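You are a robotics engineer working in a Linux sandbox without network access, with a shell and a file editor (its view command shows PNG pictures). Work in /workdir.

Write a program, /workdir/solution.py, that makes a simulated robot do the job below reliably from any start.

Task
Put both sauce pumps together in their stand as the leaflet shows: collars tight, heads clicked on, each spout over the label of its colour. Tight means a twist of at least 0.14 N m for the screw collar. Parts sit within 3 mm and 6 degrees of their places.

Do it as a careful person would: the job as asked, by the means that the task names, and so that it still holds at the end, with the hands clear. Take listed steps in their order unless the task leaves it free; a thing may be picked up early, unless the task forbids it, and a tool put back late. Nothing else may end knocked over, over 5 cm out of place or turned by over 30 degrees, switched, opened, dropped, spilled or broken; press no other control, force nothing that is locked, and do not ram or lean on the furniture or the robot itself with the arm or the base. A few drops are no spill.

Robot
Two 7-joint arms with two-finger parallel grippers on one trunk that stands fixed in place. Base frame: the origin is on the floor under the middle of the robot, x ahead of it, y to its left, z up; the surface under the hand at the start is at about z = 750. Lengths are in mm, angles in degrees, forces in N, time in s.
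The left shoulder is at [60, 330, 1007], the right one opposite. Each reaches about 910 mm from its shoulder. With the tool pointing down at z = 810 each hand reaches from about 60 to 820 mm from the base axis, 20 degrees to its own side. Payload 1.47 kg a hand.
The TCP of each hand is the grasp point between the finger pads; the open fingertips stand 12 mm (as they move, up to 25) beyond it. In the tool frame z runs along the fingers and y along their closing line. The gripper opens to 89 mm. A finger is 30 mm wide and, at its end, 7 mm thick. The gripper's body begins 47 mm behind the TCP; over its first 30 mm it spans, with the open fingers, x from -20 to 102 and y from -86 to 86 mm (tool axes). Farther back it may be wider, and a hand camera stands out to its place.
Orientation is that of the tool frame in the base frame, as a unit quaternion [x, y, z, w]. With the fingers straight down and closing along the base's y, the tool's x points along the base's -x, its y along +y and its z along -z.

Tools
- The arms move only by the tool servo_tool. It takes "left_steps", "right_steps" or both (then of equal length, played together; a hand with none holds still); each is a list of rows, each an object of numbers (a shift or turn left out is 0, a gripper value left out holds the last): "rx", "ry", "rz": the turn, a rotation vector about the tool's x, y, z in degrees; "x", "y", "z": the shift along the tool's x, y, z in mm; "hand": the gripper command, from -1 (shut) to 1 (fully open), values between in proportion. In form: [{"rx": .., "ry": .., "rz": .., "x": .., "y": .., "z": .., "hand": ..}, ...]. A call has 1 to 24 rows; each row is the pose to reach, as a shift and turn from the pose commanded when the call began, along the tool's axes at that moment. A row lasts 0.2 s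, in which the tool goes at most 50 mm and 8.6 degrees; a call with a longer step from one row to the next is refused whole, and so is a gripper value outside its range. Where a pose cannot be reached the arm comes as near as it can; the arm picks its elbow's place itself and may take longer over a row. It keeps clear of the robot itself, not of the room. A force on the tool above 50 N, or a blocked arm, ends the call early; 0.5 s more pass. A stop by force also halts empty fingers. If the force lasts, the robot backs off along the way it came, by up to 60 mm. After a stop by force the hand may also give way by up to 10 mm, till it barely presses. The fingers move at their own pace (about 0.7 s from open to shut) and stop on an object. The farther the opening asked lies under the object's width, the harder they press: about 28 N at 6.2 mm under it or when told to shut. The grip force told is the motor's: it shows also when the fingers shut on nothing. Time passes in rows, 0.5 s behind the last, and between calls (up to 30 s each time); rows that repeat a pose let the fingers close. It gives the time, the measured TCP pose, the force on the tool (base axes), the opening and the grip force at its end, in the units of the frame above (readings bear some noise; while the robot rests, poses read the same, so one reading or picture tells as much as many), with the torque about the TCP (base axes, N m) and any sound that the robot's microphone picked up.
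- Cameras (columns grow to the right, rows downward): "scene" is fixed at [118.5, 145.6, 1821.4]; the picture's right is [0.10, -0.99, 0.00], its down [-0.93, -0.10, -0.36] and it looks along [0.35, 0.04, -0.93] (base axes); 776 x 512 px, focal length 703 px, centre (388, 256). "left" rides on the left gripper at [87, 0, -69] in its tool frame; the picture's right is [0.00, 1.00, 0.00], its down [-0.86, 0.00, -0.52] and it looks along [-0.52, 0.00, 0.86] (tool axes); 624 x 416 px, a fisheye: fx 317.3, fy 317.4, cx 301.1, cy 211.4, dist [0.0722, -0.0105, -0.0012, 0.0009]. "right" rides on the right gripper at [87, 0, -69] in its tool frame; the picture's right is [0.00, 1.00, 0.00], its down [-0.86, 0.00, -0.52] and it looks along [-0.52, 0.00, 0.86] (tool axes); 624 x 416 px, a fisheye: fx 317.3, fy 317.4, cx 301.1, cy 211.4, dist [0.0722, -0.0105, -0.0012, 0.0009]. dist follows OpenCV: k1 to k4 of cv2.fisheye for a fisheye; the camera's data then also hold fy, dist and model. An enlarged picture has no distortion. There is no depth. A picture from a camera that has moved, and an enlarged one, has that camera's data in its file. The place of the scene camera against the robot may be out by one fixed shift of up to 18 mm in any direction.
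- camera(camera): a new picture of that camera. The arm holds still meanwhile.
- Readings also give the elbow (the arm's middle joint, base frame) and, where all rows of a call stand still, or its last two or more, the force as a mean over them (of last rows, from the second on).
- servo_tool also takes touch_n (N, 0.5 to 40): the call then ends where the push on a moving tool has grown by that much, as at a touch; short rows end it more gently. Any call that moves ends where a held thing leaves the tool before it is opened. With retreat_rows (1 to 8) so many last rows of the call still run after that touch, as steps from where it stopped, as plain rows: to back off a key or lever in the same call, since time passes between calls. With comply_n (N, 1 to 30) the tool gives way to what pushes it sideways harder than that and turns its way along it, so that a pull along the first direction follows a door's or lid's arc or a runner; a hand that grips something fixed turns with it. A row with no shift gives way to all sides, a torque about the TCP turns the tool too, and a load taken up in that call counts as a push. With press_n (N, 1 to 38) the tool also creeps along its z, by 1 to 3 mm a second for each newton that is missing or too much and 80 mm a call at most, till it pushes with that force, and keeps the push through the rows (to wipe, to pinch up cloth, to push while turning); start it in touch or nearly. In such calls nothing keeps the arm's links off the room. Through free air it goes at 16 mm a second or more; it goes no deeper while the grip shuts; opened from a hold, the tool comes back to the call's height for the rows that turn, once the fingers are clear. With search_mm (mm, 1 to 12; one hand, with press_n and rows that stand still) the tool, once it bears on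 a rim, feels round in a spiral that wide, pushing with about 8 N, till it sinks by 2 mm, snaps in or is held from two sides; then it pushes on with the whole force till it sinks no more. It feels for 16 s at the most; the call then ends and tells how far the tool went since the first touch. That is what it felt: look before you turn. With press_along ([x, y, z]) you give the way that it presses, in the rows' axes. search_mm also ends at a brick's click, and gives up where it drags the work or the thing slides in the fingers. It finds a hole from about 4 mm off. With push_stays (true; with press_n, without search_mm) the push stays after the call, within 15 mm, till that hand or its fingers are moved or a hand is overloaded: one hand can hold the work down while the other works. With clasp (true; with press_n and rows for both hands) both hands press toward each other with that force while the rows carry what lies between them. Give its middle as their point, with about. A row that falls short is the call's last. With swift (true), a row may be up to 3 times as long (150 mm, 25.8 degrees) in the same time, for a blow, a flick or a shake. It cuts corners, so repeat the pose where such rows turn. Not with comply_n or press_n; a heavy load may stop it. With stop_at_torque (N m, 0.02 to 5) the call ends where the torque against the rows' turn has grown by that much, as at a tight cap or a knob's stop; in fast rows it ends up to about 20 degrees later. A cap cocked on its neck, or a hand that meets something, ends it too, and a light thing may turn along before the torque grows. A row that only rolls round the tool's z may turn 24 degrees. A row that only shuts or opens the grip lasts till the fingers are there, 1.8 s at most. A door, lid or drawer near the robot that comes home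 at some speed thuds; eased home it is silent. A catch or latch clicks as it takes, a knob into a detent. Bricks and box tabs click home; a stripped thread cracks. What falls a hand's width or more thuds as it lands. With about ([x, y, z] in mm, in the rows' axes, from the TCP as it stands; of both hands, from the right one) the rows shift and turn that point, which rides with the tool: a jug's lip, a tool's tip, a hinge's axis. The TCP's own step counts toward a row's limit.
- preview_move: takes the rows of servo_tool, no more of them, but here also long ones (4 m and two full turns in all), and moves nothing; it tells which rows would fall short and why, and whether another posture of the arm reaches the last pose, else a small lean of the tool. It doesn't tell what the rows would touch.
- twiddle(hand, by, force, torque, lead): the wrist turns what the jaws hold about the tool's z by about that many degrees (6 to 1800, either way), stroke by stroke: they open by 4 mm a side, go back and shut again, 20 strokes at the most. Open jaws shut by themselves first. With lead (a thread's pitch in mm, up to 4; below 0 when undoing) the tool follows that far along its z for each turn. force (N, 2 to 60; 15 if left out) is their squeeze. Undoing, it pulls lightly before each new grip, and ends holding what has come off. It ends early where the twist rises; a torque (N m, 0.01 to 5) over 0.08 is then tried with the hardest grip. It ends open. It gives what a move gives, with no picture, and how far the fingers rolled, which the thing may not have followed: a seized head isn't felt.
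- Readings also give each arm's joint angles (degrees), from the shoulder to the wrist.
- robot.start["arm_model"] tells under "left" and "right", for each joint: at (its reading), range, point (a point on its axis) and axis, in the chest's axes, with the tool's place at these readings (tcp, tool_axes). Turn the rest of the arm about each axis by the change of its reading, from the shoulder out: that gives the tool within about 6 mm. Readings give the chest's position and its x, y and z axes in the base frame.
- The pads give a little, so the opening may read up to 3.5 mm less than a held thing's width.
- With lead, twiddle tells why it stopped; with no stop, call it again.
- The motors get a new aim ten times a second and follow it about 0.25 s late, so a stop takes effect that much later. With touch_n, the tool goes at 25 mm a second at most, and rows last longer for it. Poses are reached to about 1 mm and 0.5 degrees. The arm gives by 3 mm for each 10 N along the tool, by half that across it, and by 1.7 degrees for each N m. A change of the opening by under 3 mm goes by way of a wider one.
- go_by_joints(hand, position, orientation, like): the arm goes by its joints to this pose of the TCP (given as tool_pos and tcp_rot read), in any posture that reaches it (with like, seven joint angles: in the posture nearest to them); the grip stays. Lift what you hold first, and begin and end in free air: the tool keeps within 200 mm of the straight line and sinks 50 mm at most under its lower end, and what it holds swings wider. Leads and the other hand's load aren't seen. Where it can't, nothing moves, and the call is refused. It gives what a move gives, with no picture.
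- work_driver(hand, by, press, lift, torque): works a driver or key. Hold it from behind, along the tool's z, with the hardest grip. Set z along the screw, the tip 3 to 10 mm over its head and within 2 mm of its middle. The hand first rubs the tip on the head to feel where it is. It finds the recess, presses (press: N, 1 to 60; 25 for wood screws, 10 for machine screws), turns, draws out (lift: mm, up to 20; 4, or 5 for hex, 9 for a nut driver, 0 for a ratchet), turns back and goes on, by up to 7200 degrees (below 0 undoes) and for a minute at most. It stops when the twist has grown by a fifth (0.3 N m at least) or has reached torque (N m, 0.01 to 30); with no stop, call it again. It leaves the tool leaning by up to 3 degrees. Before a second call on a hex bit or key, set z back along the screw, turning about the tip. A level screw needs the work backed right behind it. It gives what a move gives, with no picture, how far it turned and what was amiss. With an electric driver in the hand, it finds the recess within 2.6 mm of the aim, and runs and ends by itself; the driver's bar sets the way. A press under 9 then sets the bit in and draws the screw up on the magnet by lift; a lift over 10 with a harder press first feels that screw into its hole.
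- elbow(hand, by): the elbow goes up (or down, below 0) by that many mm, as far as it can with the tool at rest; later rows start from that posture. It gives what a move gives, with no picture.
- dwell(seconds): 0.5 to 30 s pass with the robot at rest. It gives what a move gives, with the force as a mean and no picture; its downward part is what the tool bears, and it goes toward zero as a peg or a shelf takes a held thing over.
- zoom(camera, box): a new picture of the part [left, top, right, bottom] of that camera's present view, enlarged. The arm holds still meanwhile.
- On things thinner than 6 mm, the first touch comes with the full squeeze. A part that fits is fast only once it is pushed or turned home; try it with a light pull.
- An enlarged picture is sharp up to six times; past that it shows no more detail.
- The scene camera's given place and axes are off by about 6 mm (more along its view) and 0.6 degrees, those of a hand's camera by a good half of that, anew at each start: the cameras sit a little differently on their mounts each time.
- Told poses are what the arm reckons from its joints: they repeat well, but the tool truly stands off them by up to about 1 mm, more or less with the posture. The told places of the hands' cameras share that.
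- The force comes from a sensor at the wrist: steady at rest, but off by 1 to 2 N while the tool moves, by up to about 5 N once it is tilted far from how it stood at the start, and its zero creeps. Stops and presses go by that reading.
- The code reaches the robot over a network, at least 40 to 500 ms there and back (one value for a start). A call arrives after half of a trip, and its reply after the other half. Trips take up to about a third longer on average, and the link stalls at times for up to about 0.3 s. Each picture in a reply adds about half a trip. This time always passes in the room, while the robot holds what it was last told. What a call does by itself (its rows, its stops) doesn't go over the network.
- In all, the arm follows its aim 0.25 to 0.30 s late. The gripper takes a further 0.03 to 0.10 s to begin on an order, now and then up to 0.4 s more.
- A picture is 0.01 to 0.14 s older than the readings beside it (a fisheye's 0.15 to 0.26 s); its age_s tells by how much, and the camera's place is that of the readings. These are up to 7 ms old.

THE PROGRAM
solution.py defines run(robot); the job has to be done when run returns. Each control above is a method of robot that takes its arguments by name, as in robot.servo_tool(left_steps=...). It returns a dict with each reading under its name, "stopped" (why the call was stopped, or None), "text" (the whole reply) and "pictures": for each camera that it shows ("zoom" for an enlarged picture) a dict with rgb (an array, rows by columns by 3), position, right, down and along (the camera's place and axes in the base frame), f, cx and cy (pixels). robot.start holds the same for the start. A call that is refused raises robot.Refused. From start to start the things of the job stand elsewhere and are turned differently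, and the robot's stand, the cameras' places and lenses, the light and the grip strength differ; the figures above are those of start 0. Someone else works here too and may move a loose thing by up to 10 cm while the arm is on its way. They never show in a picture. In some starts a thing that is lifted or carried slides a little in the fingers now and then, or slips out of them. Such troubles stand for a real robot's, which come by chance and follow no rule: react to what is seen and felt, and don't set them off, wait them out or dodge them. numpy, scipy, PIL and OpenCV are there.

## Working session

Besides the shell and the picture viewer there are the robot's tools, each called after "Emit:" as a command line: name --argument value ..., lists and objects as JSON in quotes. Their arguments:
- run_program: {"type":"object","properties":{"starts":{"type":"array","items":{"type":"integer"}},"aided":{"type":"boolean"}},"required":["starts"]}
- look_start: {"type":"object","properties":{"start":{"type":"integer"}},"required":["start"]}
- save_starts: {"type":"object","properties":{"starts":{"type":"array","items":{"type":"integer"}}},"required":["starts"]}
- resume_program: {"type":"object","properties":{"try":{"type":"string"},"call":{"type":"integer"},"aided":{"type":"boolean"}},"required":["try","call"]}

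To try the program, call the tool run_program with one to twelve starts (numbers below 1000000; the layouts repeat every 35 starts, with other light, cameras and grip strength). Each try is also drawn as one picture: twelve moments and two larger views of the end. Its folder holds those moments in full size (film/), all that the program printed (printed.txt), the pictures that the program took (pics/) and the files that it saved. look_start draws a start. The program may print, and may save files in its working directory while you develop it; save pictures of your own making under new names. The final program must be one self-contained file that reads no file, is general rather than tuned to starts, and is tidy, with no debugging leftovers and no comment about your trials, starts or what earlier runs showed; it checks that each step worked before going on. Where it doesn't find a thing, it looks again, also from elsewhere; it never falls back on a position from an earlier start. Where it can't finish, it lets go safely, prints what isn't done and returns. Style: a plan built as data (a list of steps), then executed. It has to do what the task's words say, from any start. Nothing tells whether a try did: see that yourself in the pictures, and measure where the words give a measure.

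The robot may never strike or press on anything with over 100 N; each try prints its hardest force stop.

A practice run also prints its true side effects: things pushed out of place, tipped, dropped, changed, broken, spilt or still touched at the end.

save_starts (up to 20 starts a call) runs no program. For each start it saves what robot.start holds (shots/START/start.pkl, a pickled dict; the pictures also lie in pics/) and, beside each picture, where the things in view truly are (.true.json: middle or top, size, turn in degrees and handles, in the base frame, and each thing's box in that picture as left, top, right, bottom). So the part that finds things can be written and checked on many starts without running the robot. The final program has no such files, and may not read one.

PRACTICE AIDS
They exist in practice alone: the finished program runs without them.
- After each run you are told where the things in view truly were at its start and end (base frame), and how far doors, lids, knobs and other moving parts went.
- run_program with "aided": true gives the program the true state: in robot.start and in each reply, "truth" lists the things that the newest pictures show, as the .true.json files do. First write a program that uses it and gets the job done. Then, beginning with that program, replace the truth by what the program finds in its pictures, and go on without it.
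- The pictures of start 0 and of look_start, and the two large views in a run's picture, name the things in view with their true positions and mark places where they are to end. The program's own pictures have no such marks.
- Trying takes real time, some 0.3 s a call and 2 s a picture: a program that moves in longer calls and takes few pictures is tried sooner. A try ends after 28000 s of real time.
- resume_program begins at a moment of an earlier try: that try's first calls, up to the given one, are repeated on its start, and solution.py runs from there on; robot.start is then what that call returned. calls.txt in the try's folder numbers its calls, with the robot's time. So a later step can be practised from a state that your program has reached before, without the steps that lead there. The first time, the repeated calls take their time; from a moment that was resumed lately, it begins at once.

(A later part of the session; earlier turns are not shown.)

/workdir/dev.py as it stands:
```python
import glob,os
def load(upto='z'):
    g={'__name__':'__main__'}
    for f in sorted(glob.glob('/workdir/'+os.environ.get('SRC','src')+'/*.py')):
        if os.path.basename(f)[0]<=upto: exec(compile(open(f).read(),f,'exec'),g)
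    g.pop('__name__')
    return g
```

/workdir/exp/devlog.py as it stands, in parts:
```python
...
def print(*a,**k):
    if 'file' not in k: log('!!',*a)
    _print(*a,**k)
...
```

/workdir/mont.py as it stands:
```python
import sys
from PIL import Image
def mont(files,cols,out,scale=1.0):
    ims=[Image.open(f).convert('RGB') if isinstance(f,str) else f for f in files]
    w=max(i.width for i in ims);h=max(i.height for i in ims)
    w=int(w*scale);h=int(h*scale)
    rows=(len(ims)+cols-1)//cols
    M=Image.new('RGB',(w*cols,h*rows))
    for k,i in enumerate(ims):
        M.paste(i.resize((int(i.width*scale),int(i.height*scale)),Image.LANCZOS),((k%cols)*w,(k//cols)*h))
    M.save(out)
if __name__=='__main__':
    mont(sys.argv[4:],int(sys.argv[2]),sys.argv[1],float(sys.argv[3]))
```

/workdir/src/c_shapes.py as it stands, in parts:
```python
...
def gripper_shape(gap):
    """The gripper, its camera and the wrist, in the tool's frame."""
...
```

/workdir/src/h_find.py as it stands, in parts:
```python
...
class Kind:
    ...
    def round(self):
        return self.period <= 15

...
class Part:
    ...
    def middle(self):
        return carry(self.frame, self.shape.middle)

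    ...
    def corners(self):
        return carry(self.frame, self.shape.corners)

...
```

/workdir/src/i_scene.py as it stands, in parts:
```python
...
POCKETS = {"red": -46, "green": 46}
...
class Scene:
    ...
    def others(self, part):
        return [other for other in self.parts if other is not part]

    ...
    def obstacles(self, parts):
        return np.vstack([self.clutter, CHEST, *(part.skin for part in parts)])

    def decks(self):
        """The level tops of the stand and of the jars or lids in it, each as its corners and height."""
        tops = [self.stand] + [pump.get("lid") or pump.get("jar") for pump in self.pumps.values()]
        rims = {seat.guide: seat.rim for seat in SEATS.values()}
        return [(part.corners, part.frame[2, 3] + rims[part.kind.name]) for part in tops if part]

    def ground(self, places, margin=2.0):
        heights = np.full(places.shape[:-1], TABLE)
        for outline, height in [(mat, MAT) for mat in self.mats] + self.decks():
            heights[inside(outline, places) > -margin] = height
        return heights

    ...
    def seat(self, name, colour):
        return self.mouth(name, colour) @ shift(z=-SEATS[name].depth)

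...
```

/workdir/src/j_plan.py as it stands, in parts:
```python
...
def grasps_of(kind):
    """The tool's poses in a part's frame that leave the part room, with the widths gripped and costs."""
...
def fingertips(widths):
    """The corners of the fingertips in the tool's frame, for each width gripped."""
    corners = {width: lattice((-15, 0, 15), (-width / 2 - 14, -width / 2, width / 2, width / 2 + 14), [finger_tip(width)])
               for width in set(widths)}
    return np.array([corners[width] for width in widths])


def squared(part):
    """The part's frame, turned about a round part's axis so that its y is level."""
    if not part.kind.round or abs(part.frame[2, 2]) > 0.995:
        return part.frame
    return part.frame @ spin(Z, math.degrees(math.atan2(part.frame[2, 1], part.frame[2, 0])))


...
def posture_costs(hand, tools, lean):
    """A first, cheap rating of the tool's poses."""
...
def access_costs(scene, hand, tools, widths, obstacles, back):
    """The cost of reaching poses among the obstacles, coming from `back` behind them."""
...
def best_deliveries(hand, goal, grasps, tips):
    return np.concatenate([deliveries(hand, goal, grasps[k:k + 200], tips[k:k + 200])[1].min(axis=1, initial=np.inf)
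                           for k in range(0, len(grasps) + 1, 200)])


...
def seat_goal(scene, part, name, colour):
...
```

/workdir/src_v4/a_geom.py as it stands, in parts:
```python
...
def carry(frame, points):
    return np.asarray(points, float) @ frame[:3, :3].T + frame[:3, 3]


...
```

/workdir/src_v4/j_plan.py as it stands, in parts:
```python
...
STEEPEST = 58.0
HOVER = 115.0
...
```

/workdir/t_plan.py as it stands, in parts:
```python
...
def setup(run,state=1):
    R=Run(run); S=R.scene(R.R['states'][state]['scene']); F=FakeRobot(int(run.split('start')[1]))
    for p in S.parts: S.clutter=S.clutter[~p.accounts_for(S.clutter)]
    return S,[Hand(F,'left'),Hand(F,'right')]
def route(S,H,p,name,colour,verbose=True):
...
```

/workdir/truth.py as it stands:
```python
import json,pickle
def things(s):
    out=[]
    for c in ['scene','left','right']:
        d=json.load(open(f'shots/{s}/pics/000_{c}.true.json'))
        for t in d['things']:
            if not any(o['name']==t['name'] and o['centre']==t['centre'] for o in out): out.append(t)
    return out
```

```bash
cd /workdir; cat src/d_hand.py src/h_find.py
```

```text
# ---------------------------------------------------------------- pictures and hands

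TABLE = 750.0
MAT = 758.0
OPEN_GAP = 88.7
SHADE = np.float32(math.log(267 / 12) / 255)
MOUNT = pose(np.array([[0, 1, 0], [-0.8559, 0, -0.5171], [-0.5171, 0, 0.8559]]).T, (86.6, 0, -69.5))


WRIST, REACH = 245.0, 720.0  # the wrist lies so far behind the grasp point, and at most so far from the shoulder


class Trouble(Exception):
    """A step did not work; `place` is where to look again."""

    def __init__(self, what, place=None):
        super().__init__(what)
        self.place = place


class Lost(Trouble):
    """A part has to be searched for all over the table."""


class Lens:
    """What is known of a hand's camera beyond its told place."""

    def __init__(self, data):
        self.matrix = np.array([[data["f"], 0, data["cx"]], [0, data["fy"], data["cy"]], [0, 0, 1]])
        self.dist = np.array(data["dist"], float)
        self.size = data["rgb"].shape[1::-1]
        self.offset, self.known = np.eye(4), False

    def box(self, centre, half):
        """The fisheye's box that gives a zoom round a direction (both as tangents)."""
        corners = np.array([[[centre[0] + a * half, centre[1] + b * half] for a in (-1, 1) for b in (-0.6, 0.6)]])
        pixels = cv2.fisheye.distortPoints(corners, self.matrix, self.dist)[0]
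        low = np.clip(pixels.min(axis=0), 0, np.array(self.size) - 24)
        high = np.clip(pixels.max(axis=0), low + 24, self.size)
        return [int(round(v)) for v in (*low, *high)]


class View:
    """An enlarged picture with its camera.  Its shade is the logarithm of the brightness, in steps of SHADE."""

    def __init__(self, data, lens, tool, gap):
        self.shade = np.rint(cv2.GaussianBlur(np.log1p(data["rgb"] / np.float32(12)), (0, 0), 0.7) / SHADE).astype(np.uint8)
        turn = Rotation.from_matrix(np.array([data["right"], data["down"], data["along"]]).T).as_matrix()
        self.told = pose(turn, data["position"])
        self.matrix = np.array([[data["f"], 0, data["cx"] - 0.5], [0, data["f"], data["cy"] - 0.5], [0, 0, 1]])
        self.lens, self.tool, self.gap = lens, tool, gap

    @property
    def frame(self):
        return self.told @ self.lens.offset

    @property
    def eye(self):
        return self.frame[:3, 3]

    def own_solids(self):
        """What the camera sees of its own gripper."""
        return gripper_shape(round(self.gap)).solids_at(self.tool)[:11]

    def clear(self):
        """The pixels that the gripper leaves free."""
        height, width = self.shade.shape[:2]
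        pixels = lattice(np.arange(4, width, 8), np.arange(4, height, 8), [1])
        far = carry(self.frame, 300 * pixels @ inverse(self.matrix).T)
        free = ~hidden(far, self.eye, self.own_solids).reshape(-1, len(range(4, height, 8))).T
        return cv2.resize(cv2.erode(free.astype(np.uint8), np.ones((5, 5))), (width, height))

    def behind(self, part):
        """This view, with a part that its hand holds in the way."""
        view = copy.copy(self)
        view.own_solids = np.vstack([self.own_solids, part.shape.solids_at(self.tool @ part.frame)])
        return view

    def plane_map(self, corner, z=TABLE):
        """From a 1 mm grid on a level plane to pixels."""
        grid = np.array([[1, 0, corner[0]], [0, 1, corner[1]], [0, 0, z], [0, 0, 1]])
        return self.matrix @ inverse(self.frame)[:3] @ grid

    def flatten(self, image, corner, size, z=TABLE):
        """An image of this view, laid on a level plane at 1 mm a pixel."""
        return cv2.warpPerspective(image, self.plane_map(corner, z), size, flags=cv2.INTER_LINEAR | cv2.WARP_INVERSE_MAP)

    def shows(self, points):
        pixels, depths = self.project(points)
        return (depths > 20) & ((pixels > 3) & (pixels < np.array(self.shade.shape[1::-1]) - 4)).all(axis=-1)

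    def project(self, points):
        """Pixels and depths of points in the base frame."""
        local = carry(inverse(self.frame), points) @ self.matrix.T
        return local[..., :2] / np.maximum(local[..., 2:], 1e-6), local[..., 2]

    def shades(self, points):
        """The logarithm of the red, green and blue seen at any array of points."""
        pixels = self.project(points)[0].reshape(len(points), -1, 2).astype(np.float32)
        values = cv2.remap(self.shade, pixels, None, cv2.INTER_LINEAR, borderMode=cv2.BORDER_REPLICATE)
        return SHADE * values.reshape(points.shape)

    def colours(self, points):
        return 12 * np.expm1(self.shades(points))


class Hand:
    """One arm with its gripper and camera."""

    def __init__(self, robot, side):
        start = robot.start
        self.robot, self.side, self.outward = robot, side, 1 if side == "left" else -1
        chest = pose(np.array(start["chest axes"], float).T, start["chest position"])
        self.chain = Chain(start["arm_model"][side], chest)
        self.lens = Lens(start["pictures"][side])
        self.load, self.parked = None, False
        self.read(start)
        self.tare = self.force  # as read at the last picture

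    def read(self, reply):
        def value(name):
            return np.array(reply[f"{self.side}_{name}"], float)

        self.pose = pose(Rotation.from_quat(value("tcp_rot")).as_matrix(), value("tool_pos"))
        self.joints, self.force, self.moment = value("joint angles"), value("contact_force"), value("moment")
        self.gap, self.squeeze = float(value("finger_gap")), float(value("grip_force"))
        return reply

    def bearing(self, place):
        """The direction and level distance of a place from the shoulder."""
        x, y = place[:2] - self.chain.shoulder[:2]
        return math.degrees(math.atan2(y, x)), math.hypot(x, y)

    @property
    def held(self):
        """The load's pose in the base frame."""
        return self.pose @ self.load.frame

    @property
    def body(self):
        """The corners of the gripper and its load, in the tool's frame."""
        return np.vstack([gripper_shape(18).corners] + ([self.load.corners] if self.load else []))

    def stretch(self, tools):
        """How far the wrist is from the shoulder."""
        return np.linalg.norm(tools[..., :3, 3] - WRIST * tools[..., :3, 2] - self.chain.shoulder, axis=-1)

    def above(self, tool, floor):
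        """The pose raised till the gripper and its load clear a height, and drawn in to stay within reach."""
        tool = moved(tool, max(0, floor - carry(tool, self.body)[:, 2].min()) * Z)
        x, y, z = carry(tool, -WRIST * Z) - self.chain.shoulder
        excess = math.hypot(x, y) - math.sqrt((REACH - 12) ** 2 - z ** 2)
        return moved(tool, -max(0, excess) * unit((x, y, 0)))

    def checked(self, reply, may_stop=False):
        """Take in the reply to a move."""
        gap, stopped = self.gap, self.read(reply)["stopped"] or ""
        if self.load and ("left the tool" in stopped or self.gap < max(gap, self.load.width) - 5):
            name, self.load = self.load.kind.name, None
            raise Trouble(f"the {name} slipped out of the fingers", self.pose[:3, 3])
        if stopped and not may_stop:
            raise Trouble(f"the {self.side} arm was stopped: {stopped}", self.pose[:3, 3])
        return reply

    def servo(self, rows, **options):
        return self.checked(self.robot.servo_tool(**{f"{self.side}_steps": rows}, **options), bool(options))

    def rest(self, seconds=0.5):
        return self.checked(self.robot.dwell(seconds=seconds))

    def grip(self, gap):
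        return self.servo([{"hand": float(np.clip(2 * gap / OPEN_GAP - 1, -1, 1))}])

    def follow(self, path, **options):
        """Go through poses, a row each where they lie near enough together."""
        path = [step for start, end in zip([self.pose, *path], path) for step in straight(start, end, 45, 8)]
        for first in range(0, len(path), 24):
            steps = inverse(self.pose) @ np.array(path[first:first + 24])
            rows = [dict(zip(ROW, map(float, (*step[:3, 3], *turn_of(step))))) for step in steps]
            reply = self.servo(rows, **options)
            if reply["stopped"]:
                break
        return reply

    def miss(self, target):
        """How far the tool is from a pose, a degree counting as a millimetre."""
        step = inverse(self.pose) @ target
        return np.linalg.norm([*step[:3, 3], *turn_of(step)])

    def glide(self, target, pace=30.0, **options):
        """Go in a straight line."""
        return self.follow(straight(self.pose, target, pace), **options)

    def arc(self, joints, pace):
        """The poses, a row apart, on the way that turns all joints evenly."""
        frames = self.chain.forward(np.linspace(self.joints, joints, 160))[0]
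        frames[:, :3, 3] += np.outer(np.linspace(1, 0, 160), self.pose[:3, 3] - frames[0, :3, 3])
        turns = Rotation.from_matrix(frames[:, :3, :3])
        effort = np.maximum(np.linalg.norm(np.diff(frames[:, :3, 3], axis=0), axis=1) / pace,
                            np.degrees((turns[:-1].inv() * turns[1:]).magnitude()) / TURN_PACE)
        marks = np.linspace(0, effort.sum(), math.ceil(effort.sum()) + 2)[1:]
        return frames[np.minimum(np.searchsorted(np.cumsum(effort), marks) + 1, 159)]

    def jump(self, target, joints):
        """Go by the joints; tells whether the robot found a way."""
        try:
            self.checked(self.robot.go_by_joints(
                hand=self.side, position=[float(v) for v in target[:3, 3]],
                orientation=[float(v) for v in Rotation.from_matrix(target[:3, :3]).as_quat()],
                like=[float(v) for v in joints]))
        except self.robot.Refused:
            return False
        return True

    def zoom(self, centre, half):
        self.rest()
        self.tare = self.force
        reply = self.robot.zoom(camera=self.side, box=self.lens.box(centre, half))
        return View(reply["pictures"]["zoom"], self.lens, self.pose, self.gap)

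    def look_at(self, points, margin=0.0):
        """An enlarged picture that takes in the points."""
        local = carry(inverse(self.pose @ MOUNT @ self.lens.offset), points).reshape(-1, 3)
        tangents = local[:, :2] / local[:, 2:]
        low, high = tangents.min(axis=0), tangents.max(axis=0)
        return self.zoom((low + high) / 2, max((high - low).max() / 2 + margin / local[:, 2].min(), 0.16))


ROW = ("x", "y", "z", "rx", "ry", "rz")
TURN_PACE = 7.0


def straight(start, target, pace, turn_pace=TURN_PACE):
    """The poses, a row apart, on the straight way between two."""
    step = inverse(start) @ target
    six = np.array([*step[:3, 3], *turn_of(step)])
    count = math.ceil(max(np.linalg.norm(six[:3]) / pace, np.linalg.norm(six[3:]) / turn_pace, 1))
    return [start @ nudge(six * k / count) for k in range(1, count + 1)]


def camera_pose(eye, yaw, pitch):
    """The tool's pose that puts the camera at the eye."""
    tool = tool_pose((0, 0, 0), yaw, pitch)
    return moved(tool, eye - (tool @ MOUNT)[:3, 3])


# ---------------------------------------------------------------- the kinds of parts

def turns(axis, *degrees):
    return [spin(axis, value) for value in degrees]


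ALL_ROUND = tuple(range(0, 360, 15))


@dataclass(eq=False)
class Hold:
    """A place to grip: the fingers close across the frame's z axis, at its origin."""

    frame: np.ndarray
    width: float
    depths: tuple  # how far the fingertips may reach past that place, the best first
    sides: tuple = ALL_ROUND  # the directions that the camera's side may face
    cost: float = 0.0
    pitches: tuple = ALL_ROUND  # how far the tool may be swung about the fingers' closing line


@dataclass(eq=False)
class Kind:
    name: str
    shape: Shape
    period: float  # the turn about its axis after which it fits as before
    clear: float  # the score from which a fit is believed
    holds: list
    likely: list  # groups of ways in which it may rest
    unlikely: list
    halfway: list = field(default_factory=list)  # ways to lay it down on the way from upside down to upright
    tipped: list = field(default_factory=list)  # ways to set it down from which it falls upright
    twins: list = field(default_factory=list)  # moves after which it looks nearly the same
    reversals: list = field(default_factory=list)  # turns about its middle that change nothing for the job
    count: int = 2
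    weight: float = 0.3  # N

    def flips(self):
        return [shift(*self.shape.middle) @ turn @ shift(*-self.shape.middle) for turn in self.reversals]

    def symmetries(self):
        return np.array([turn @ flip for turn in turns(Z, *np.arange(0, 360, self.period)) for flip in LEVEL + self.flips])

    @property
    def round(self):
        return self.period <= 15

    def displacement(self, old, new):
        """The least move that takes the part from one pose to another."""
        if not self.round:
            return new @ inverse(old)
        return shift(*carry(new, self.shape.middle)) @ bend(old[:3, 2], new[:3, 2]) @ shift(*-carry(old, self.shape.middle))

    def resting(self, turn):
        """Its pose in this turn, with its middle over the origin and its lowest point on it."""
        frame = turn @ shift(*-self.shape.middle)
        return moved(frame, -carry(frame, self.shape.corners)[:, 2].min() * Z)

    def tumbled(self):
        """Groups of all the ways in which it may be propped up."""
        if self.round:
            return []
        return [[bend(carry(spin(Y, tilt), Z) @ spin(Z, turn)[:3, :3], Z)
                 for tilt in tilts for turn in np.arange(0, self.period, 360 / round(18 * math.sin(math.radians(tilt))))]
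                for tilts in ((20, 40), (60,), (77,), (90,), (103,), (120,), (140, 160))]

    def guesses(self, rests, level):
        """Its poses on a level in these ways of resting, all round."""
        frames = []
        for frame in map(self.resting, rests):
            step = max(3.0, 290 / np.linalg.norm(carry(frame, self.shape.corners)[:, :2], axis=1).max())
            period = self.period if abs(frame[2, 2]) > 0.999 else 360
            frames += [upright(0, 0, level, yaw) @ frame for yaw in np.arange(0, period, step)]
        return frames


LEVEL, OVERTURNED = [np.eye(4)], turns(X, 180)
LEANING = [turns(Y, 15, 30), turns(Y, 45, 60, 75), turns(Y, 105, 120)]
ACROSS = (90, 270)
SNUG_DEPTH = 18.0  # how far the fingers reach down a part that all but fills their opening
KINDS = {kind.name: kind for kind in (
    Kind("stand", stand_shape(), 180, 0.3, [], [LEVEL], [], twins=turns(Z, 180), count=1),
    Kind("jar", jar_shape(), 180, 0.27,
         [Hold(shift(z=66), 52, (12, 2), ACROSS), Hold(shift(z=22), 52, (12, 2), ACROSS, 0.5),
          *(Hold(shift(0, y, 60), 52, (9,), ACROSS, 0.5) for y in (-32, 32)),
          *(Hold(shift(0, y, 80), 2.5, (5, 2), (0, 180), 3) for y in (-44.75, 44.75)),
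          *(Hold(shift(26 * side, 0, 44) @ spin(Y, 90 * side), 88, (SNUG_DEPTH,), ACROSS, 4, (-45, -30, -15, 0, 15, 30, 45))
            for side in (-1, 1))],
         [LEVEL + turns(X, 7) + turns(Y, 11)], [turns(X, 90), turns(Y, 90), OVERTURNED],
         turns(X, 90, -90) + turns(Y, 90, -90), weight=0.6),
    Kind("lid", lid_shape(), 180, 0.22,
         [Hold(shift(z=10), 54, (4, 2), ACROSS), *(Hold(shift(0, y, 10), 54, (4, 2), ACROSS, 1.5) for y in (-28, 28))],
         [LEVEL + turns(X, 8) + turns(Y, 13)], [OVERTURNED, turns(X, 20, 35, 90), turns(Y, 25, 40)], turns(X, 90, -90),
         turns(X, -35, 35), weight=0.6),
    Kind("barrel", barrel_shape(), 90, 0.23,
         [Hold(shift(z=100), 26.8, (5.5, 2)), Hold(shift(z=62), 26.8, (8, 4), cost=0.5), Hold(shift(z=20), 26.8, (8,), cost=1)],
         [LEVEL, turns(Y, 87)], LEANING + [OVERTURNED], turns(Y, 87), twins=turns(Z, -30, 30), weight=1.3),
    Kind("ball", ball_shape(), 15, 0.3, [Hold(shift(z=7), 14, (5, 3))], [LEVEL], [],
         reversals=turns(Y, -45, -30, -15, 15, 30, 45)),
    Kind("spring", spring_shape(), 15, 0.1,
         [Hold(shift(z=z), 18.6, (7, 4), cost=cost) for z, cost in ((54, 0), (44, 0.3), (8, 0), (18, 0.3))],
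         [turns(Z, 0, 90, 180, 270), turns(Y, 90)], LEANING[:2], turns(Y, 90),
         twins=turns(Z, -120, 120) + [shift(z=-7.3), shift(z=7.3)], reversals=OVERTURNED),
    Kind("plunger", plunger_shape(), 15, 0.3,
         [Hold(shift(z=60), 10, (8, 4)), Hold(shift(z=45), 10, (7, 4, 2), cost=0.3), Hold(shift(z=6), 20.3, (4,), cost=1)],
         [LEVEL, turns(Y, 92)], LEANING + [OVERTURNED], turns(Y, 92)),
    Kind("collar", collar_shape(), 15, 0.27, [Hold(shift(z=9), 37.2, (5, 2))],
         [LEVEL + turns(Y, 17)], [OVERTURNED, turns(Y, 40, 65, 90)], turns(Y, 90), turns(Y, 35)),
    *(Kind(f"{colour} head", head_shape(colour), 360, 0.25,
           [Hold(shift(z=21), 32.9, (10, 6), (-15, 0, 15, 165, 180, 195), pitches=(-7, 7, *ALL_ROUND)),
            Hold(shift(35, 0, 16) @ spin(Y, 90), 8, (4, 2), cost=2)],
           [LEVEL, turns(X, -83, 83)], [OVERTURNED, turns(X, -40, 40)], turns(X, -83, 83), turns(X, -25, -12, 12, 25),
           twins=turns(Z, -10, 10), count=1)
      for colour in ("red", "green")))}


# ---------------------------------------------------------------- finding them

@dataclass(eq=False)
class Part:
    kind: Kind
    frame: np.ndarray
    belief: float = 1.0

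    @property
    def shape(self):
        return self.kind.shape

    @property
    def middle(self):
        return carry(self.frame, self.shape.middle)

    @property
    def skin(self):
        return carry(self.frame, self.shape.skin)

    @property
    def corners(self):
        return carry(self.frame, self.shape.corners)

    @property
    def tilt(self):
        return min(angle((self.frame @ turn)[:3, 2], Z) for turn in LEVEL + self.kind.reversals)

    @property
    def merit(self):
        """The belief, in favour of standing upright."""
        return self.belief * (1.15 if self.tilt < 3 else 1)

    @property
    def possible(self):
        return self.belief >= POSSIBLE and self.corners[:, 2].min() > TABLE - 6

    def accounts_for(self, points):
        """Which points of a cloud lie in it, on it or just over it, as heights are less sure than places."""
        planes = self.shape.hull @ inverse(self.frame)
        own = np.linalg.norm(points - self.middle, axis=1) < self.shape.radius + 24
        outside = points[own] @ planes[:, :3].T + planes[:, 3]
        own[own] = np.any([(outside - rise * planes[:, 2]).max(axis=1) < margin
                           for rise, margin in ((0, 7), (10, 3), (20, 3))], axis=0)
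        return own

    def overlaps(self, other):
        if np.linalg.norm(self.middle - other.middle) > self.shape.radius + other.shape.radius:
            return False
        small, large = sorted((self.skin, other.skin), key=len)
        return np.mean(spatial.KDTree(large).query(small)[0] < 4) > 0.4


@dataclass(eq=False)
class Load(Part):
    """A part in the fingers; its frame is given in the tool's."""

    grasp: np.ndarray = None  # the tool's pose in the part's frame, as planned
    width: float = 0.0
    origin: np.ndarray = None  # the pose that it was taken from


by_merit = operator.attrgetter("merit")
POSSIBLE = 0.55  # the belief from which a find is worth a closer look
SEEN = 1.0  # enough for a part that is known to be there
NEAR = 1.2  # enough for a loose part, seen from near by
PLAIN = 1.6  # enough for a loose part, seen from afar
CERTAIN = 1.8  # no other pose needs to be tried
ROUGH = (2, 2, 4, 5, 5, 5)  # how far a first guess may be out


def views_of(place, views):
    """The nearest views that show a place."""
    showing = [view for view in views if view.shows(place) and not hidden(place[None], view.eye, view.own_solids)[0]]
    return sorted(showing, key=lambda view: np.linalg.norm(view.eye - place))[:5]


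def belief_in(kind, frame, views, blockers=()):
    """How well the views' edges and colours bear out a part in this pose."""
    try:
        score = Profiles(kind.shape, frame, views, blockers, 4.0).score()
    except Trouble:
        return 0.0
    return score / kind.clear * min(1, colour_share(kind.shape, frame, views, blockers) / 0.55)


def examine(kind, guess, views, slack, blockers=(), reach=6.0, anchor=None):
    """The part that the views show near a guess."""
    if kind.name == "ball":
        slack = (*slack[:3], 1e-3, 1e-3, 1e-3)
    with contextlib.suppress(Trouble):
        guess = fit(kind.shape, guess, views, slack, blockers, reach, anchor)
    return Part(kind, guess, belief_in(kind, guess, views, blockers))


def identify(kind, guess, views, blockers=()):
    """As `examine`, from a rough guess, and with the look-alike poses tried too."""
    first = examine(kind, guess, views, ROUGH, blockers)
    guess = first.frame if first.belief > 1.2 else guess
    rivals = [examine(kind, guess @ twin, views, ROUGH, blockers) for twin in kind.twins]
    best = max([first] + rivals, key=by_merit)
    if best.tilt > 3 and abs(best.frame[2, 2]) > 0.9:
        standing = shift(*best.middle) @ spin(Z, yaw_of(best.frame)) @ shift(*-kind.shape.middle)
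        best = max(best, examine(kind, standing, views, (2, 2, 4, 0.5, 0.5, 5), blockers), key=by_merit)
    return best


def scrutinise(part, views, blockers):
    """As `identify`, and with the part swayed about either end where that leaves doubt."""
    kind, best = part.kind, identify(part.kind, part.frame, views, blockers)
    if best.belief >= CERTAIN or best.belief < 0.25 or kind.name == "ball":
        return best
    length = kind.shape.corners[:, 2].max()
    step = math.degrees(min(0.3, 7 / kind.shape.radius))
    leans = [spin(axis, tilt) for tilt in np.arange(step, 50, step) for axis in circle(round(6 * tilt / step))]
    ends = [best.frame @ shift(z=z) for z in (0.1 * length, 0.9 * length)]
    swayed = [(end @ lean @ inverse(end) @ best.frame, end) for end in ends for lean in leans]
    rivals = [examine(kind, frame, views, (2, 2, 3, step / 2, step / 2, 4), blockers, 10, end)
              for frame, end in swayed if colour_share(kind.shape, frame, views, blockers) > 0.4]
    return max(best, identify(kind, max([best] + rivals, key=by_merit).frame, views, blockers), key=by_merit)


def leads(volume, views, kind, rests, known, level, region):
    """Poses that suit the volume's edges and the colours, the best first, each with the views that show it."""
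    for frame in volume.search(kind.shape, kind.guesses(rests, level), 24, region):
        guess = Part(kind, frame)
        near = views_of(guess.middle, views)
        if len(near) > 1 and not any(map(guess.overlaps, known)):
            if any(colour_share(kind.shape, frame @ twin, near) > 0.25 for twin in LEVEL + kind.twins[:1]):
                yield frame, near


def candidates(volume, views, kind, groups, count, known, level=(TABLE + MAT) / 2, region=None):
    """The likeliest places of `count` parts of a kind, resting in one of these ways, beside the known parts."""
    found, plain = [], []
    for rests in groups:
        for rank, (frame, near) in enumerate(leads(volume, views, kind, rests, known, level, region)):
            if rank >= count + (2 if len(plain) >= count or len(groups) > 4 else 8):
                break
            found.append(identify(kind, frame, near, known))
            if found[-1].belief >= PLAIN and not any(map(found[-1].overlaps, plain)):
                plain.append(found[-1])
    return found
```

```bash
cd /workdir; cat devlib.py | head -80; ls runs; cat lg.sh; cat ed.py
```

```text
import dev,pickle,time,sys,os,json
globals().update(dev.load())
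from PIL import Image,ImageDraw
from mont import mont
np.set_printoptions(precision=2,suppress=True,linewidth=200)
def loadviews(run,name='views.pkl'):
    R=pickle.load(open(f'runs/{run}/{name}','rb'))
    st=pickle.load(open('shots/0/start.pkl','rb'))
    lens={s:Lens(st['pictures'][s]) for s in ('left','right')}
    out=[]
    for r in R:
        v=View.__new__(View); v.__dict__.update(r); v.lens=lens[r['side']]; out.append(v)
    return out,lens
def overlay(view,items,text='',crop=None,size=500,gain=1.0):
    k=2
    im=cv2.resize(np.clip(255*(np.array(Image.open(view.file).convert("RGB"))/255.)**(1/gain),0,255).astype('u1'),None,fx=k,fy=k,interpolation=cv2.INTER_CUBIC); allp=[]
    for shape,frame,col in items:
        hubs,pl,ways,n=outline_from(shape,frame,view.eye,view.own_solids)
        if not len(pl): continue
        px=(view.project(pl)[0]+.5)*k-.5; allp.append(px)
    if crop and allp:
        P=np.vstack(allp); c=(P.min(0)+P.max(0))/2; h=np.ptp(P,axis=0).max()/2*crop
    else: c=np.array([624.,624]); h=624
    s=size/(2*h); M=np.array([[s,0,size/2-s*c[0]],[0,s,size/2-s*c[1]]])
    im=cv2.warpAffine(cv2.GaussianBlur(im,(0,0),max(.1,.4/s)),M,(size,size))
    for px,(_,_,col) in zip(allp,items):
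        for p in px@M[:,:2].T+M[:,2]: cv2.circle(im,(int(p[0]*8),int(p[1]*8)),8,col,-1,cv2.LINE_AA,3)
    im=Image.fromarray(im); ImageDraw.Draw(im).text((4,4),text,fill=(255,255,0),font_size=15); return im
from truth import things
NAMES={'pump stand':'stand','sauce jar':'jar','jar lid':'lid','pump barrel':'barrel','valve ball':'ball','pump spring':'spring','pump plunger':'plunger','screw collar':'collar','red pump head':'red head','green pump head':'green head'}
def dataset(run):
    V,lens=loadviews(run); V=[v for v in V if v.tag=='survey']
    f=f'runs/{run}/off.pkl'
    if not os.path.exists(f):
        t0=time.time(); ok=calibrate(V); print('calib',ok,time.time()-t0,[(l.offset[:3,3],turn_of(l.offset)) for l in lens.values()])
        pickle.dump({s:l.offset for s,l in lens.items()},open(f,'wb'))
    for s,o in pickle.load(open(f,'rb')).items(): lens[s].offset=o
    T=things(int(run.split('start')[1])%35)
    if os.path.exists(f'runs/{run}/truth.pkl'):
        for t in pickle.load(open(f'runs/{run}/truth.pkl','rb')):
            if not any(o['name']==t['name'] and np.linalg.norm(np.subtract(o['centre'],t['centre']))<8 for o in T): T.append(t)
    return V,[dict(t,name=NAMES[t['name']]) for t in T if t['name'] in NAMES],T
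import glob
class Run:
    def __init__(s,name):
        s.name=name; s.R=pickle.load(open(f'runs/{name}/rec.pkl','rb')); s.lens={k:Lens(d) for k,d in s.R['lens'].items()}
        for k,o in s.R['offsets'].items(): s.lens[k].offset=o
        s.files=sorted(glob.glob(f'runs/{name}/pics/*_zoom.png'),key=lambda f:int(os.path.basename(f).split('_')[0])); s.cache={}
    def view(s,i,behind=False):
        if i not in s.cache:
            r=s.R['views'][i]; v=View.__new__(View); v.__dict__.update(r); v.lens=s.lens[r['side']]; v.index=i; v.file=s.files[i]
            v.shade=np.rint(cv2.GaussianBlur(np.log1p(np.array(Image.open(v.file).convert('RGB'))/np.float32(12)),(0,0),0.7)/SHADE).astype(np.uint8); s.cache[i]=v
        v=s.cache[i]
        return v.behind(unpack(v.load)) if behind and v.load else v
    def fit(s,k):
        f=dict(s.R['fits'][k]); f['views']=[s.view(i,b) for i,b in zip(f['views'],f['behind'])]
        f['guess'],f['result']=unpack(f['guess']),unpack(f['result']); f['blockers']=[unpack(p) for p in f['blockers']]; return f
    def scene(s,d):
        S=Scene(); S.stand=d['stand'] and unpack(d['stand']); S.loose=[unpack(p) for p in d['loose']]; S.pumps={c:{n:unpack(p) for n,p in q.items()} for c,q in d['pumps'].items()}
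        S.clutter,S.mats,S.area=d['clutter'].astype(float),d['mats'],d['area']; return S
def unpack(p): return Part(KINDS[p[0]],p[1],p[2])
def sheet(ims,cols=4,out='v/a.png'):
    w,h=ims[0].size; W=Image.new('RGB',(w*min(cols,len(ims)),h*((len(ims)+cols-1)//cols)))
    for i,im in enumerate(ims): W.paste(im,(w*(i%cols),h*(i//cols)))
    W.save(out)
002_start1
004_start1
005_start1
006_start2
007_start14
007_start2
007_start20
008_start2
009_start2
010_start2
011_start2
012_start2
013_start2
014_start2
015_start35
015_start55
016_start21
017_start3
017_start4
017_start5
018_start0
018_start1
018_start10
018_start14
018_start18
018_start2
018_start20
018_start21
018_start24
018_start4
018_start5
018_start9
019_start10
019_start14
019_start18
019_start20
019_start21
019_start9
#!/bin/bash
# lg.sh run from-pattern nlines
sed -e 's/ (left hand): the force on the tool changed by as much as was asked.*/ TOUCH/; s/ (right hand): the force on the tool changed by as much as was asked.*/ TOUCH/; s/servo_tool //; s/truetilt/tt/' runs/$1/log.txt | grep -v '\] gap [0-9.]* \[\]$' | grep -m1 -A${3:-40} -- "$2" | cut -c1-200 | tr -s ' '
def sub(f,a,b,n=1):
    f=f if '/' in f or '.' in f else __import__('glob').glob(f'/workdir/src/{f}_*.py')[0]
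    s=open(f).read(); assert s.count(a)>=1,(f,a)
    if n: assert s.count(a)==n,(f,a,s.count(a))
    open(f,'w').write(s.replace(a,b))
def block(f,start,end,new):
    f=f if '/' in f or '.' in f else __import__('glob').glob(f'/workdir/src/{f}_*.py')[0]
    s=open(f).read(); assert s.count(start)==1,(f,start,s.count(start)); a=s.index(start); b=s.index(end,a+1) if end else len(s)
    open(f,'w').write(s[:a]+new+s[b:])
```

```bash
cd /workdir; export OMP_NUM_THREADS=1 OPENBLAS_NUM_THREADS=1; cat > t_lid14.py <<'E'
from t_plan import *
S,H=setup('019_start14')
for p in S.parts: print(p.kind.name,p.middle.round(),round(p.tilt),round(p.belief,2), p.corners[:,2].min().round(1))
print([ (t['name'],t['centre'],t.get('tilt')) for t in things(14) if 'lid' in t['name'] or 'stand' in t['name']])
print(S.mats)
p=[p for p in S.loose if p.kind.name=='lid' and p.tilt>5][0]
grasps, widths, grasp_costs = grasps_of(p.kind)
picks = squared(p) @ grasps
tips = fingertips(widths)
soles = tips @ picks[:, :3, :3].transpose(0, 2, 1) + picks[:, None, :3, 3]
lift = (soles[..., 2] - S.ground(soles)).min(axis=1)
print(np.sort(lift)[::-1][:40], len(lift))
E
python3 t_lid14.py
```

```text
stand [615. 234. 774.] 0 1.0 750.0
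green head [491. 108. 763.] 1 2.75 750.5
red head [489. -43. 771.] 0 2.68 758.0
barrel [ 639. -181.  811.] 0 2.68 758.0
jar [467. 596. 801.] 0 2.66 757.2
lid [468. 242. 759.] 1 2.43 749.0
collar [682.  93. 759.] 1 2.17 750.3
lid [619. 372. 763.] 12 2.42 748.6
ball [696. -45. 765.] 0 2.08 758.3
jar [753. 522. 798.] 11 2.37 749.8
plunger [429.  59. 785.] 0 2.01 750.7
collar [ 439. -137.  764.] 22 2.31 749.9
plunger [ 624. -245.  784.] 0 1.9 749.9
spring [632. -88. 790.] 1 1.82 758.9
spring [683. -94. 790.] 2 1.78 759.1
ball [575. 111. 758.] 0 1.76 751.4
barrel [605.  89. 786.] 61 1.9 750.3
[('pump stand', [615.0, 235.0, 774.0], 0), ('jar lid', [618.0, 373.0, 763.0], 11), ('jar lid', [468.0, 243.0, 759.0], 0)]
[array([[449.47, 610.18],
       [454.4 , 390.34],
       [713.82, 396.15],
       [708.9 , 615.99]]), array([[ 442.07,   41.79],
       [ 444.47, -198.6 ],
       [ 704.31, -196.  ],
       [ 701.9 ,   44.39]])]
[6.49 6.49 6.45 6.45 6.4  6.4  6.34 6.34 6.3  6.3  3.06 3.06 3.01 3.01 2.96 2.96 2.91 2.91 2.87 2.87 2.82 2.82 2.78 2.78 2.72 2.72 2.67 2.67 2.63 2.63 2.58 2.58 2.54 2.54 2.48 2.48 2.43 2.43 2.39
 2.39] 1246
```

```bash
cd /workdir; export OMP_NUM_THREADS=1 OPENBLAS_NUM_THREADS=1; cat >> t_lid14.py <<'E'
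for k in np.argsort(-lift)[:60:2]: print(round(lift[k],1), picks[k][:3,2], picks[k][2,1].round(2), grasps[k][:3,3])
for name in ('jar',):
    for colour in POCKETS:
        c=[q for q in S.loose if q.kind.name==name][0]; S.loose.remove(c); S.pumps[colour][name]=Part(c.kind,S.seat(name,colour))
print(route(S,H,p,'lid','green'))
E
python3 t_lid14.py | tail -32; python3 t_plan.py 019_start14
```

```text
 2.39] 1246
6.5 [-0.01 -0.21  0.98] 0.21 [  0.  -17.   -9.9]
6.4 [-0.01 -0.21  0.98] 0.21 [ -0.  -22.   -9.9]
6.4 [-0.01 -0.21  0.98] 0.21 [ -0.  -28.   -9.9]
6.3 [-0.01 -0.21  0.98] -0.21 [  0.  -34.   -9.9]
6.3 [-0.01 -0.21  0.98] 0.21 [ -0.  -39.   -9.9]
3.1 [ 0.01  0.21 -0.98] 0.21 [ 0.  39.  29.9]
3.0 [ 0.01  0.21 -0.98] 0.21 [ 0.  34.  29.9]
3.0 [ 0.01  0.21 -0.98] 0.21 [ 0.  28.  29.9]
2.9 [ 0.01  0.21 -0.98] -0.21 [-0.  22.  29.9]
2.9 [ 0.01  0.21 -0.98] -0.21 [-0.  17.  29.9]
2.8 [ 0.01  0.21 -0.98] 0.21 [ 0.  11.  29.9]
2.8 [ 0.01  0.21 -0.98] 0.21 [ 0.   6.  29.9]
2.7 [ 0.01  0.21 -0.98] -0.21 [-0.   0.  29.9]
2.7 [ 0.01  0.21 -0.98] -0.21 [-0.  -6.  29.9]
2.6 [ 0.01  0.21 -0.98] 0.21 [ -0.  -11.   29.9]
2.6 [ 0.01  0.21 -0.98] 0.21 [  0.  -17.   29.9]
2.5 [ 0.01  0.21 -0.98] -0.21 [ -0.  -22.   29.9]
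2.5 [ 0.01  0.21 -0.98] -0.21 [ -0.  -28.   29.9]
2.4 [ 0.01  0.21 -0.98] -0.21 [ -0.  -34.   29.9]
2.4 [ 0.01  0.21 -0.98] -0.21 [ -0.  -39.   29.9]
1.7 [-0.25  0.21 -0.95] -0.21 [ -0.   -33.48  32.07]
1.3 [ 0.25 -0.21  0.95] -0.21 [  0.   -27.35 -10.77]
1.1 [ 0.01  0.21 -0.98] 0.21 [ 0.  39.  27.9]
1.1 [ 0.01  0.21 -0.98] 0.21 [ 0.  34.  27.9]
1.0 [ 0.01  0.21 -0.98] 0.21 [ 0.  28.  27.9]
1.0 [ 0.01  0.21 -0.98] 0.21 [ 0.  22.  27.9]
0.9 [ 0.01  0.21 -0.98] 0.21 [-0.  17.  27.9]
0.9 [ 0.01  0.21 -0.98] 0.21 [ 0.  11.  27.9]
0.8 [ 0.01  0.21 -0.98] 0.21 [ 0.   6.  27.9]
0.8 [ 0.01  0.21 -0.98] 0.21 [ 0.  -0.  27.9]
['1s None']
019_start14
  jar [467. 596. 801.] t0 3s 0.5 l w52.0 lean 0->0 tip [-0. -0. 54.] to [615. 280. 758.] t0
  jar [753. 522. 798.] t11 0s 4.0 l w52.0 lean 32->30 tip [ 0.  1. 64.] to [615. 188. 758.] t0
  lid [468. 242. 759.] t1 1s 1.7 l w54 lean 1->0 tip [-0. -0.  6.] to [615. 280. 840.] t0
  lid [619. 372. 763.] t12 2s None
  barrel [ 639. -181.  811.] t0 2s 3.1 l w26.8 lean 30->30 tip [  6.  -2. 101.] to [615. 280. 766.] t0
  barrel [605.  89. 786.] t61 3s 8.8 l w26.8 lean 17->45 tip [ 5.  1. 14.] to [518. 554. 758.] t0 | 0s 0.0 l w26.8 lean 0->0 tip [-0. -0. 94.] to [615. 188. 766.] t0
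  ball [696. -45. 765.] t0 6s 10.9 l w14 lean 15->15 tip [ 8. -8.  7.] to [615. 280. 768.] t0
  ball [575. 111. 758.] t0 6s 13.4 l w14 lean 15->15 tip [0. 1. 4.] to [615. 188. 768.] t0
  spring [632. -88. 790.] t1 3s 2.6 l w18.6 lean 16->15 tip [-2. -0. 47.] to [615. 280. 775.] t0
  spring [683. -94. 790.] t2 4s 5.5 r w18.6 lean 14->15 tip [-4.  2. 49.] to [615. 188. 775.] t0
  plunger [429.  59. 785.] t0 3s 0.0 l w10.0 lean 0->0 tip [ 0.  0. 52.] to [615. 280. 837.] t0
  plunger [ 624. -245.  784.] t0 1s 2.2 l w10.0 lean 30->30 tip [ 2. -3. 53.] to [615. 188. 837.] t0
  collar [682.  93. 759.] t1 2s 0.6 l w37.2 lean 1->0 tip [-0. -6.  4.] to [615. 280. 868.] t0
  collar [ 439. -137.  764.] t22 1s 1.8 l w37.2 lean 12->15 tip [6. 3. 6.] to [615. 188. 868.] t0
  head [489. -43. 771.] t0 2s 1.4 l w32.9 lean 0->0 tip [ 0. -0. 11.] to [615. 280. 894.] t0
  head [491. 108. 763.] t1 1s 0.5 l w32.9 lean 1->0 tip [ 0.  0. 11.] to [615. 188. 894.] t0
```

```bash
cd /workdir; export OMP_NUM_THREADS=1 OPENBLAS_NUM_THREADS=1; cat >> t_lid14.py <<'E'
ok=np.flatnonzero((lift>0.3)&(picks[:,2,2]<0))
obst=S.obstacles(S.others(p))
for h in H:
    print(h.side, posture_costs(h,picks[ok],STEEPEST), access_costs(S,h,picks[ok],widths[ok],obst,HOVER))
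c=gripper_shape(68).corners; c=c[c[:,2]<-20]; w=carry(picks[ok[0]],c); print((w[:,2]-S.ground(w)).min(), w[(w[:,2]-S.ground(w)).argmin()], S.decks())
E
python3 t_lid14.py | tail -32
```

```text
       [677.15, 138.85, 750.  ],
       [677.15, 138.85, 798.  ]]), np.float64(798.0)), (array([[572.3 , 305.94, 758.  ],
       [572.3 , 305.94, 846.  ],
       [658.3 , 305.87, 758.  ],
       [658.3 , 305.87, 846.  ],
       [569.29, 302.95, 758.  ],
       [569.29, 302.95, 846.  ],
       [569.25, 256.95, 758.  ],
       [569.25, 256.95, 846.  ],
       [572.25, 253.94, 758.  ],
       [572.25, 253.94, 846.  ],
       [658.25, 253.87, 758.  ],
       [658.25, 253.87, 846.  ],
       [661.29, 302.87, 758.  ],
       [661.29, 302.87, 846.  ],
       [661.25, 256.87, 758.  ],
       [661.25, 256.87, 846.  ]]), np.float64(846.0)), (array([[572.22, 213.94, 758.  ],
       [572.22, 213.94, 846.  ],
       [658.22, 213.87, 758.  ],
       [658.22, 213.87, 846.  ],
       [569.22, 210.95, 758.  ],
       [569.22, 210.95, 846.  ],
       [569.18, 164.95, 758.  ],
       [569.18, 164.95, 846.  ],
       [572.17, 161.94, 758.  ],
       [572.17, 161.94, 846.  ],
       [658.17, 161.87, 758.  ],
       [658.17, 161.87, 846.  ],
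       [661.22, 210.87, 758.  ],
       [661.22, 210.87, 846.  ],
       [661.18, 164.87, 758.  ],
       [661.18, 164.87, 846.  ]]), np.float64(846.0))]
```

```bash
cd /workdir; export OMP_NUM_THREADS=1 OPENBLAS_NUM_THREADS=1; sed -i 's/, S.decks())/)/' t_lid14.py; cat >> t_lid14.py <<'E'
g=seat_goal(S,p,'lid','green')
for h in H: print(best_deliveries(h,g,grasps[ok],tips[ok]))
print(grasps[ok][:,:3,3].T, S.seat('lid','green'))
E
python3 t_lid14.py | tail -42
```

```text
2.7 [ 0.01  0.21 -0.98] -0.21 [-0.   0.  29.9]
2.7 [ 0.01  0.21 -0.98] -0.21 [-0.  -6.  29.9]
2.6 [ 0.01  0.21 -0.98] 0.21 [ -0.  -11.   29.9]
2.6 [ 0.01  0.21 -0.98] 0.21 [  0.  -17.   29.9]
2.5 [ 0.01  0.21 -0.98] -0.21 [ -0.  -22.   29.9]
2.5 [ 0.01  0.21 -0.98] -0.21 [ -0.  -28.   29.9]
2.4 [ 0.01  0.21 -0.98] -0.21 [ -0.  -34.   29.9]
2.4 [ 0.01  0.21 -0.98] -0.21 [ -0.  -39.   29.9]
1.7 [-0.25  0.21 -0.95] -0.21 [ -0.   -33.48  32.07]
1.3 [ 0.25 -0.21  0.95] -0.21 [  0.   -27.35 -10.77]
1.1 [ 0.01  0.21 -0.98] 0.21 [ 0.  39.  27.9]
1.1 [ 0.01  0.21 -0.98] 0.21 [ 0.  34.  27.9]
1.0 [ 0.01  0.21 -0.98] 0.21 [ 0.  28.  27.9]
1.0 [ 0.01  0.21 -0.98] 0.21 [ 0.  22.  27.9]
0.9 [ 0.01  0.21 -0.98] 0.21 [-0.  17.  27.9]
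0.9 [ 0.01  0.21 -0.98] 0.21 [ 0.  11.  27.9]
0.8 [ 0.01  0.21 -0.98] 0.21 [ 0.   6.  27.9]
0.8 [ 0.01  0.21 -0.98] 0.21 [ 0.  -0.  27.9]
['2s None']
left [0.46 0.46 0.46 0.46 0.46 0.46 0.46 0.46 0.46 0.46 0.46 0.46 0.46 0.46 0.46 0.46 0.46 0.46 0.46 0.46 0.46 0.46 0.46 0.46 0.46 0.46 0.46 0.46 0.46 0.46 0.46 0.46 0.46 0.67 0.46 0.46 0.46 0.67 0.46
 0.67 0.46 0.46 0.46 0.67 0.46 0.46 0.46 0.46 0.46 0.46 0.46 0.46 0.46 0.46 0.46 0.46 0.46 0.46 0.46 0.46 0.46 0.46 0.46 0.46] [inf inf inf inf inf inf inf inf inf inf inf inf inf inf inf inf inf inf inf inf inf inf inf inf inf inf inf inf inf inf inf inf inf inf inf inf inf inf inf inf inf inf inf inf inf inf inf inf inf
 inf inf inf inf inf inf inf inf inf inf inf inf inf inf inf]
right [inf inf inf inf inf inf inf inf inf inf inf inf inf inf inf inf inf inf inf inf inf inf inf inf inf inf inf inf inf inf inf inf inf inf inf inf inf inf inf inf inf inf inf inf inf inf inf inf inf
 inf inf inf inf inf inf inf inf inf inf inf inf inf inf inf] [inf inf inf inf inf inf inf inf inf inf inf inf inf inf inf inf inf inf inf inf inf inf inf inf inf inf inf inf inf inf inf inf inf inf inf inf inf inf inf inf inf inf inf inf inf inf inf inf inf
 inf inf inf inf inf inf inf inf inf inf inf inf inf inf inf]
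-39.82612065523938 [617.26 280.61 806.17]
[0.28 0.28 0.28 0.28 0.28 0.28 0.28 0.28 0.28 0.28 0.28 0.28 0.28 0.28 0.28 0.28 0.28 0.28 0.28 0.28 0.28 0.28 0.28 0.28 0.28 0.28 0.28 0.28 0.28 0.28 0.28 0.28 0.28 0.51 0.28 0.28 0.28 0.51 0.28
 0.51 0.28 0.28 0.28 0.51 0.28 0.28 0.28 0.28 0.28 0.28 0.28 0.28 0.28 0.28 0.28 0.28 0.28 0.28 0.28 0.28 0.28 0.28 0.28 0.28]
[inf inf inf inf inf inf inf inf inf inf inf inf inf inf inf inf inf inf inf inf inf inf inf inf inf inf inf inf inf inf inf inf inf inf inf inf inf inf inf inf inf inf inf inf inf inf inf inf inf
 inf inf inf inf inf inf inf inf inf inf inf inf inf inf inf]
[[ -0.     0.    -0.     0.    -0.     0.    -0.     0.     0.    -0.    -0.     0.    -0.     0.    -0.     0.    -0.     0.     0.    -0.    -0.     0.    -0.     0.    -0.     0.    -0.     0.
    0.    -0.    -0.     0.    -0.    -0.     0.    -0.     0.     0.    -0.    -0.     0.     0.    -0.     0.    -0.     0.    -0.     0.    -0.     0.    -0.     0.     0.    -0.    -0.     0.
   -0.     0.    -0.     0.    -0.     0.     0.    -0.  ]
 [  0.    -0.    -6.     6.     6.    -6.   -11.    11.    11.   -11.     0.    -0.    -6.     6.     6.    -6.   -11.    11.    11.   -11.   -28.   -28.   -34.   -22.   -22.   -34.   -39.   -17.
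  -17.   -39.   -28.   -28.   -34.   -28.65 -22.   -22.   -34.   -28.65 -39.   -33.48 -17.   -17.   -39.   -33.48  28.    28.    22.    34.    34.    22.    17.    39.    39.    17.    28.    28.
   22.    34.    34.    22.    17.    39.    39.    17.  ]
 [ 27.9   27.9   27.9   27.9   27.9   27.9   27.9   27.9   27.9   27.9   29.9   29.9   29.9   29.9   29.9   29.9   29.9   29.9   29.9   29.9   27.9   27.9   27.9   27.9   27.9   27.9   27.9   27.9
   27.9   27.9   29.9   29.9   29.9   30.77  29.9   29.9   29.9   30.77  29.9   32.07  29.9   29.9   29.9   32.07  27.9   27.9   27.9   27.9   27.9   27.9   27.9   27.9   27.9   27.9   29.9   29.9
   29.9   29.9   29.9   29.9   29.9   29.9   29.9   29.9 ]] [[ -0.     1.     0.   615.2 ]
 [ -1.    -0.     0.   187.91]
 [  0.     0.     1.   840.  ]
 [  0.     0.     0.     1.  ]]
```

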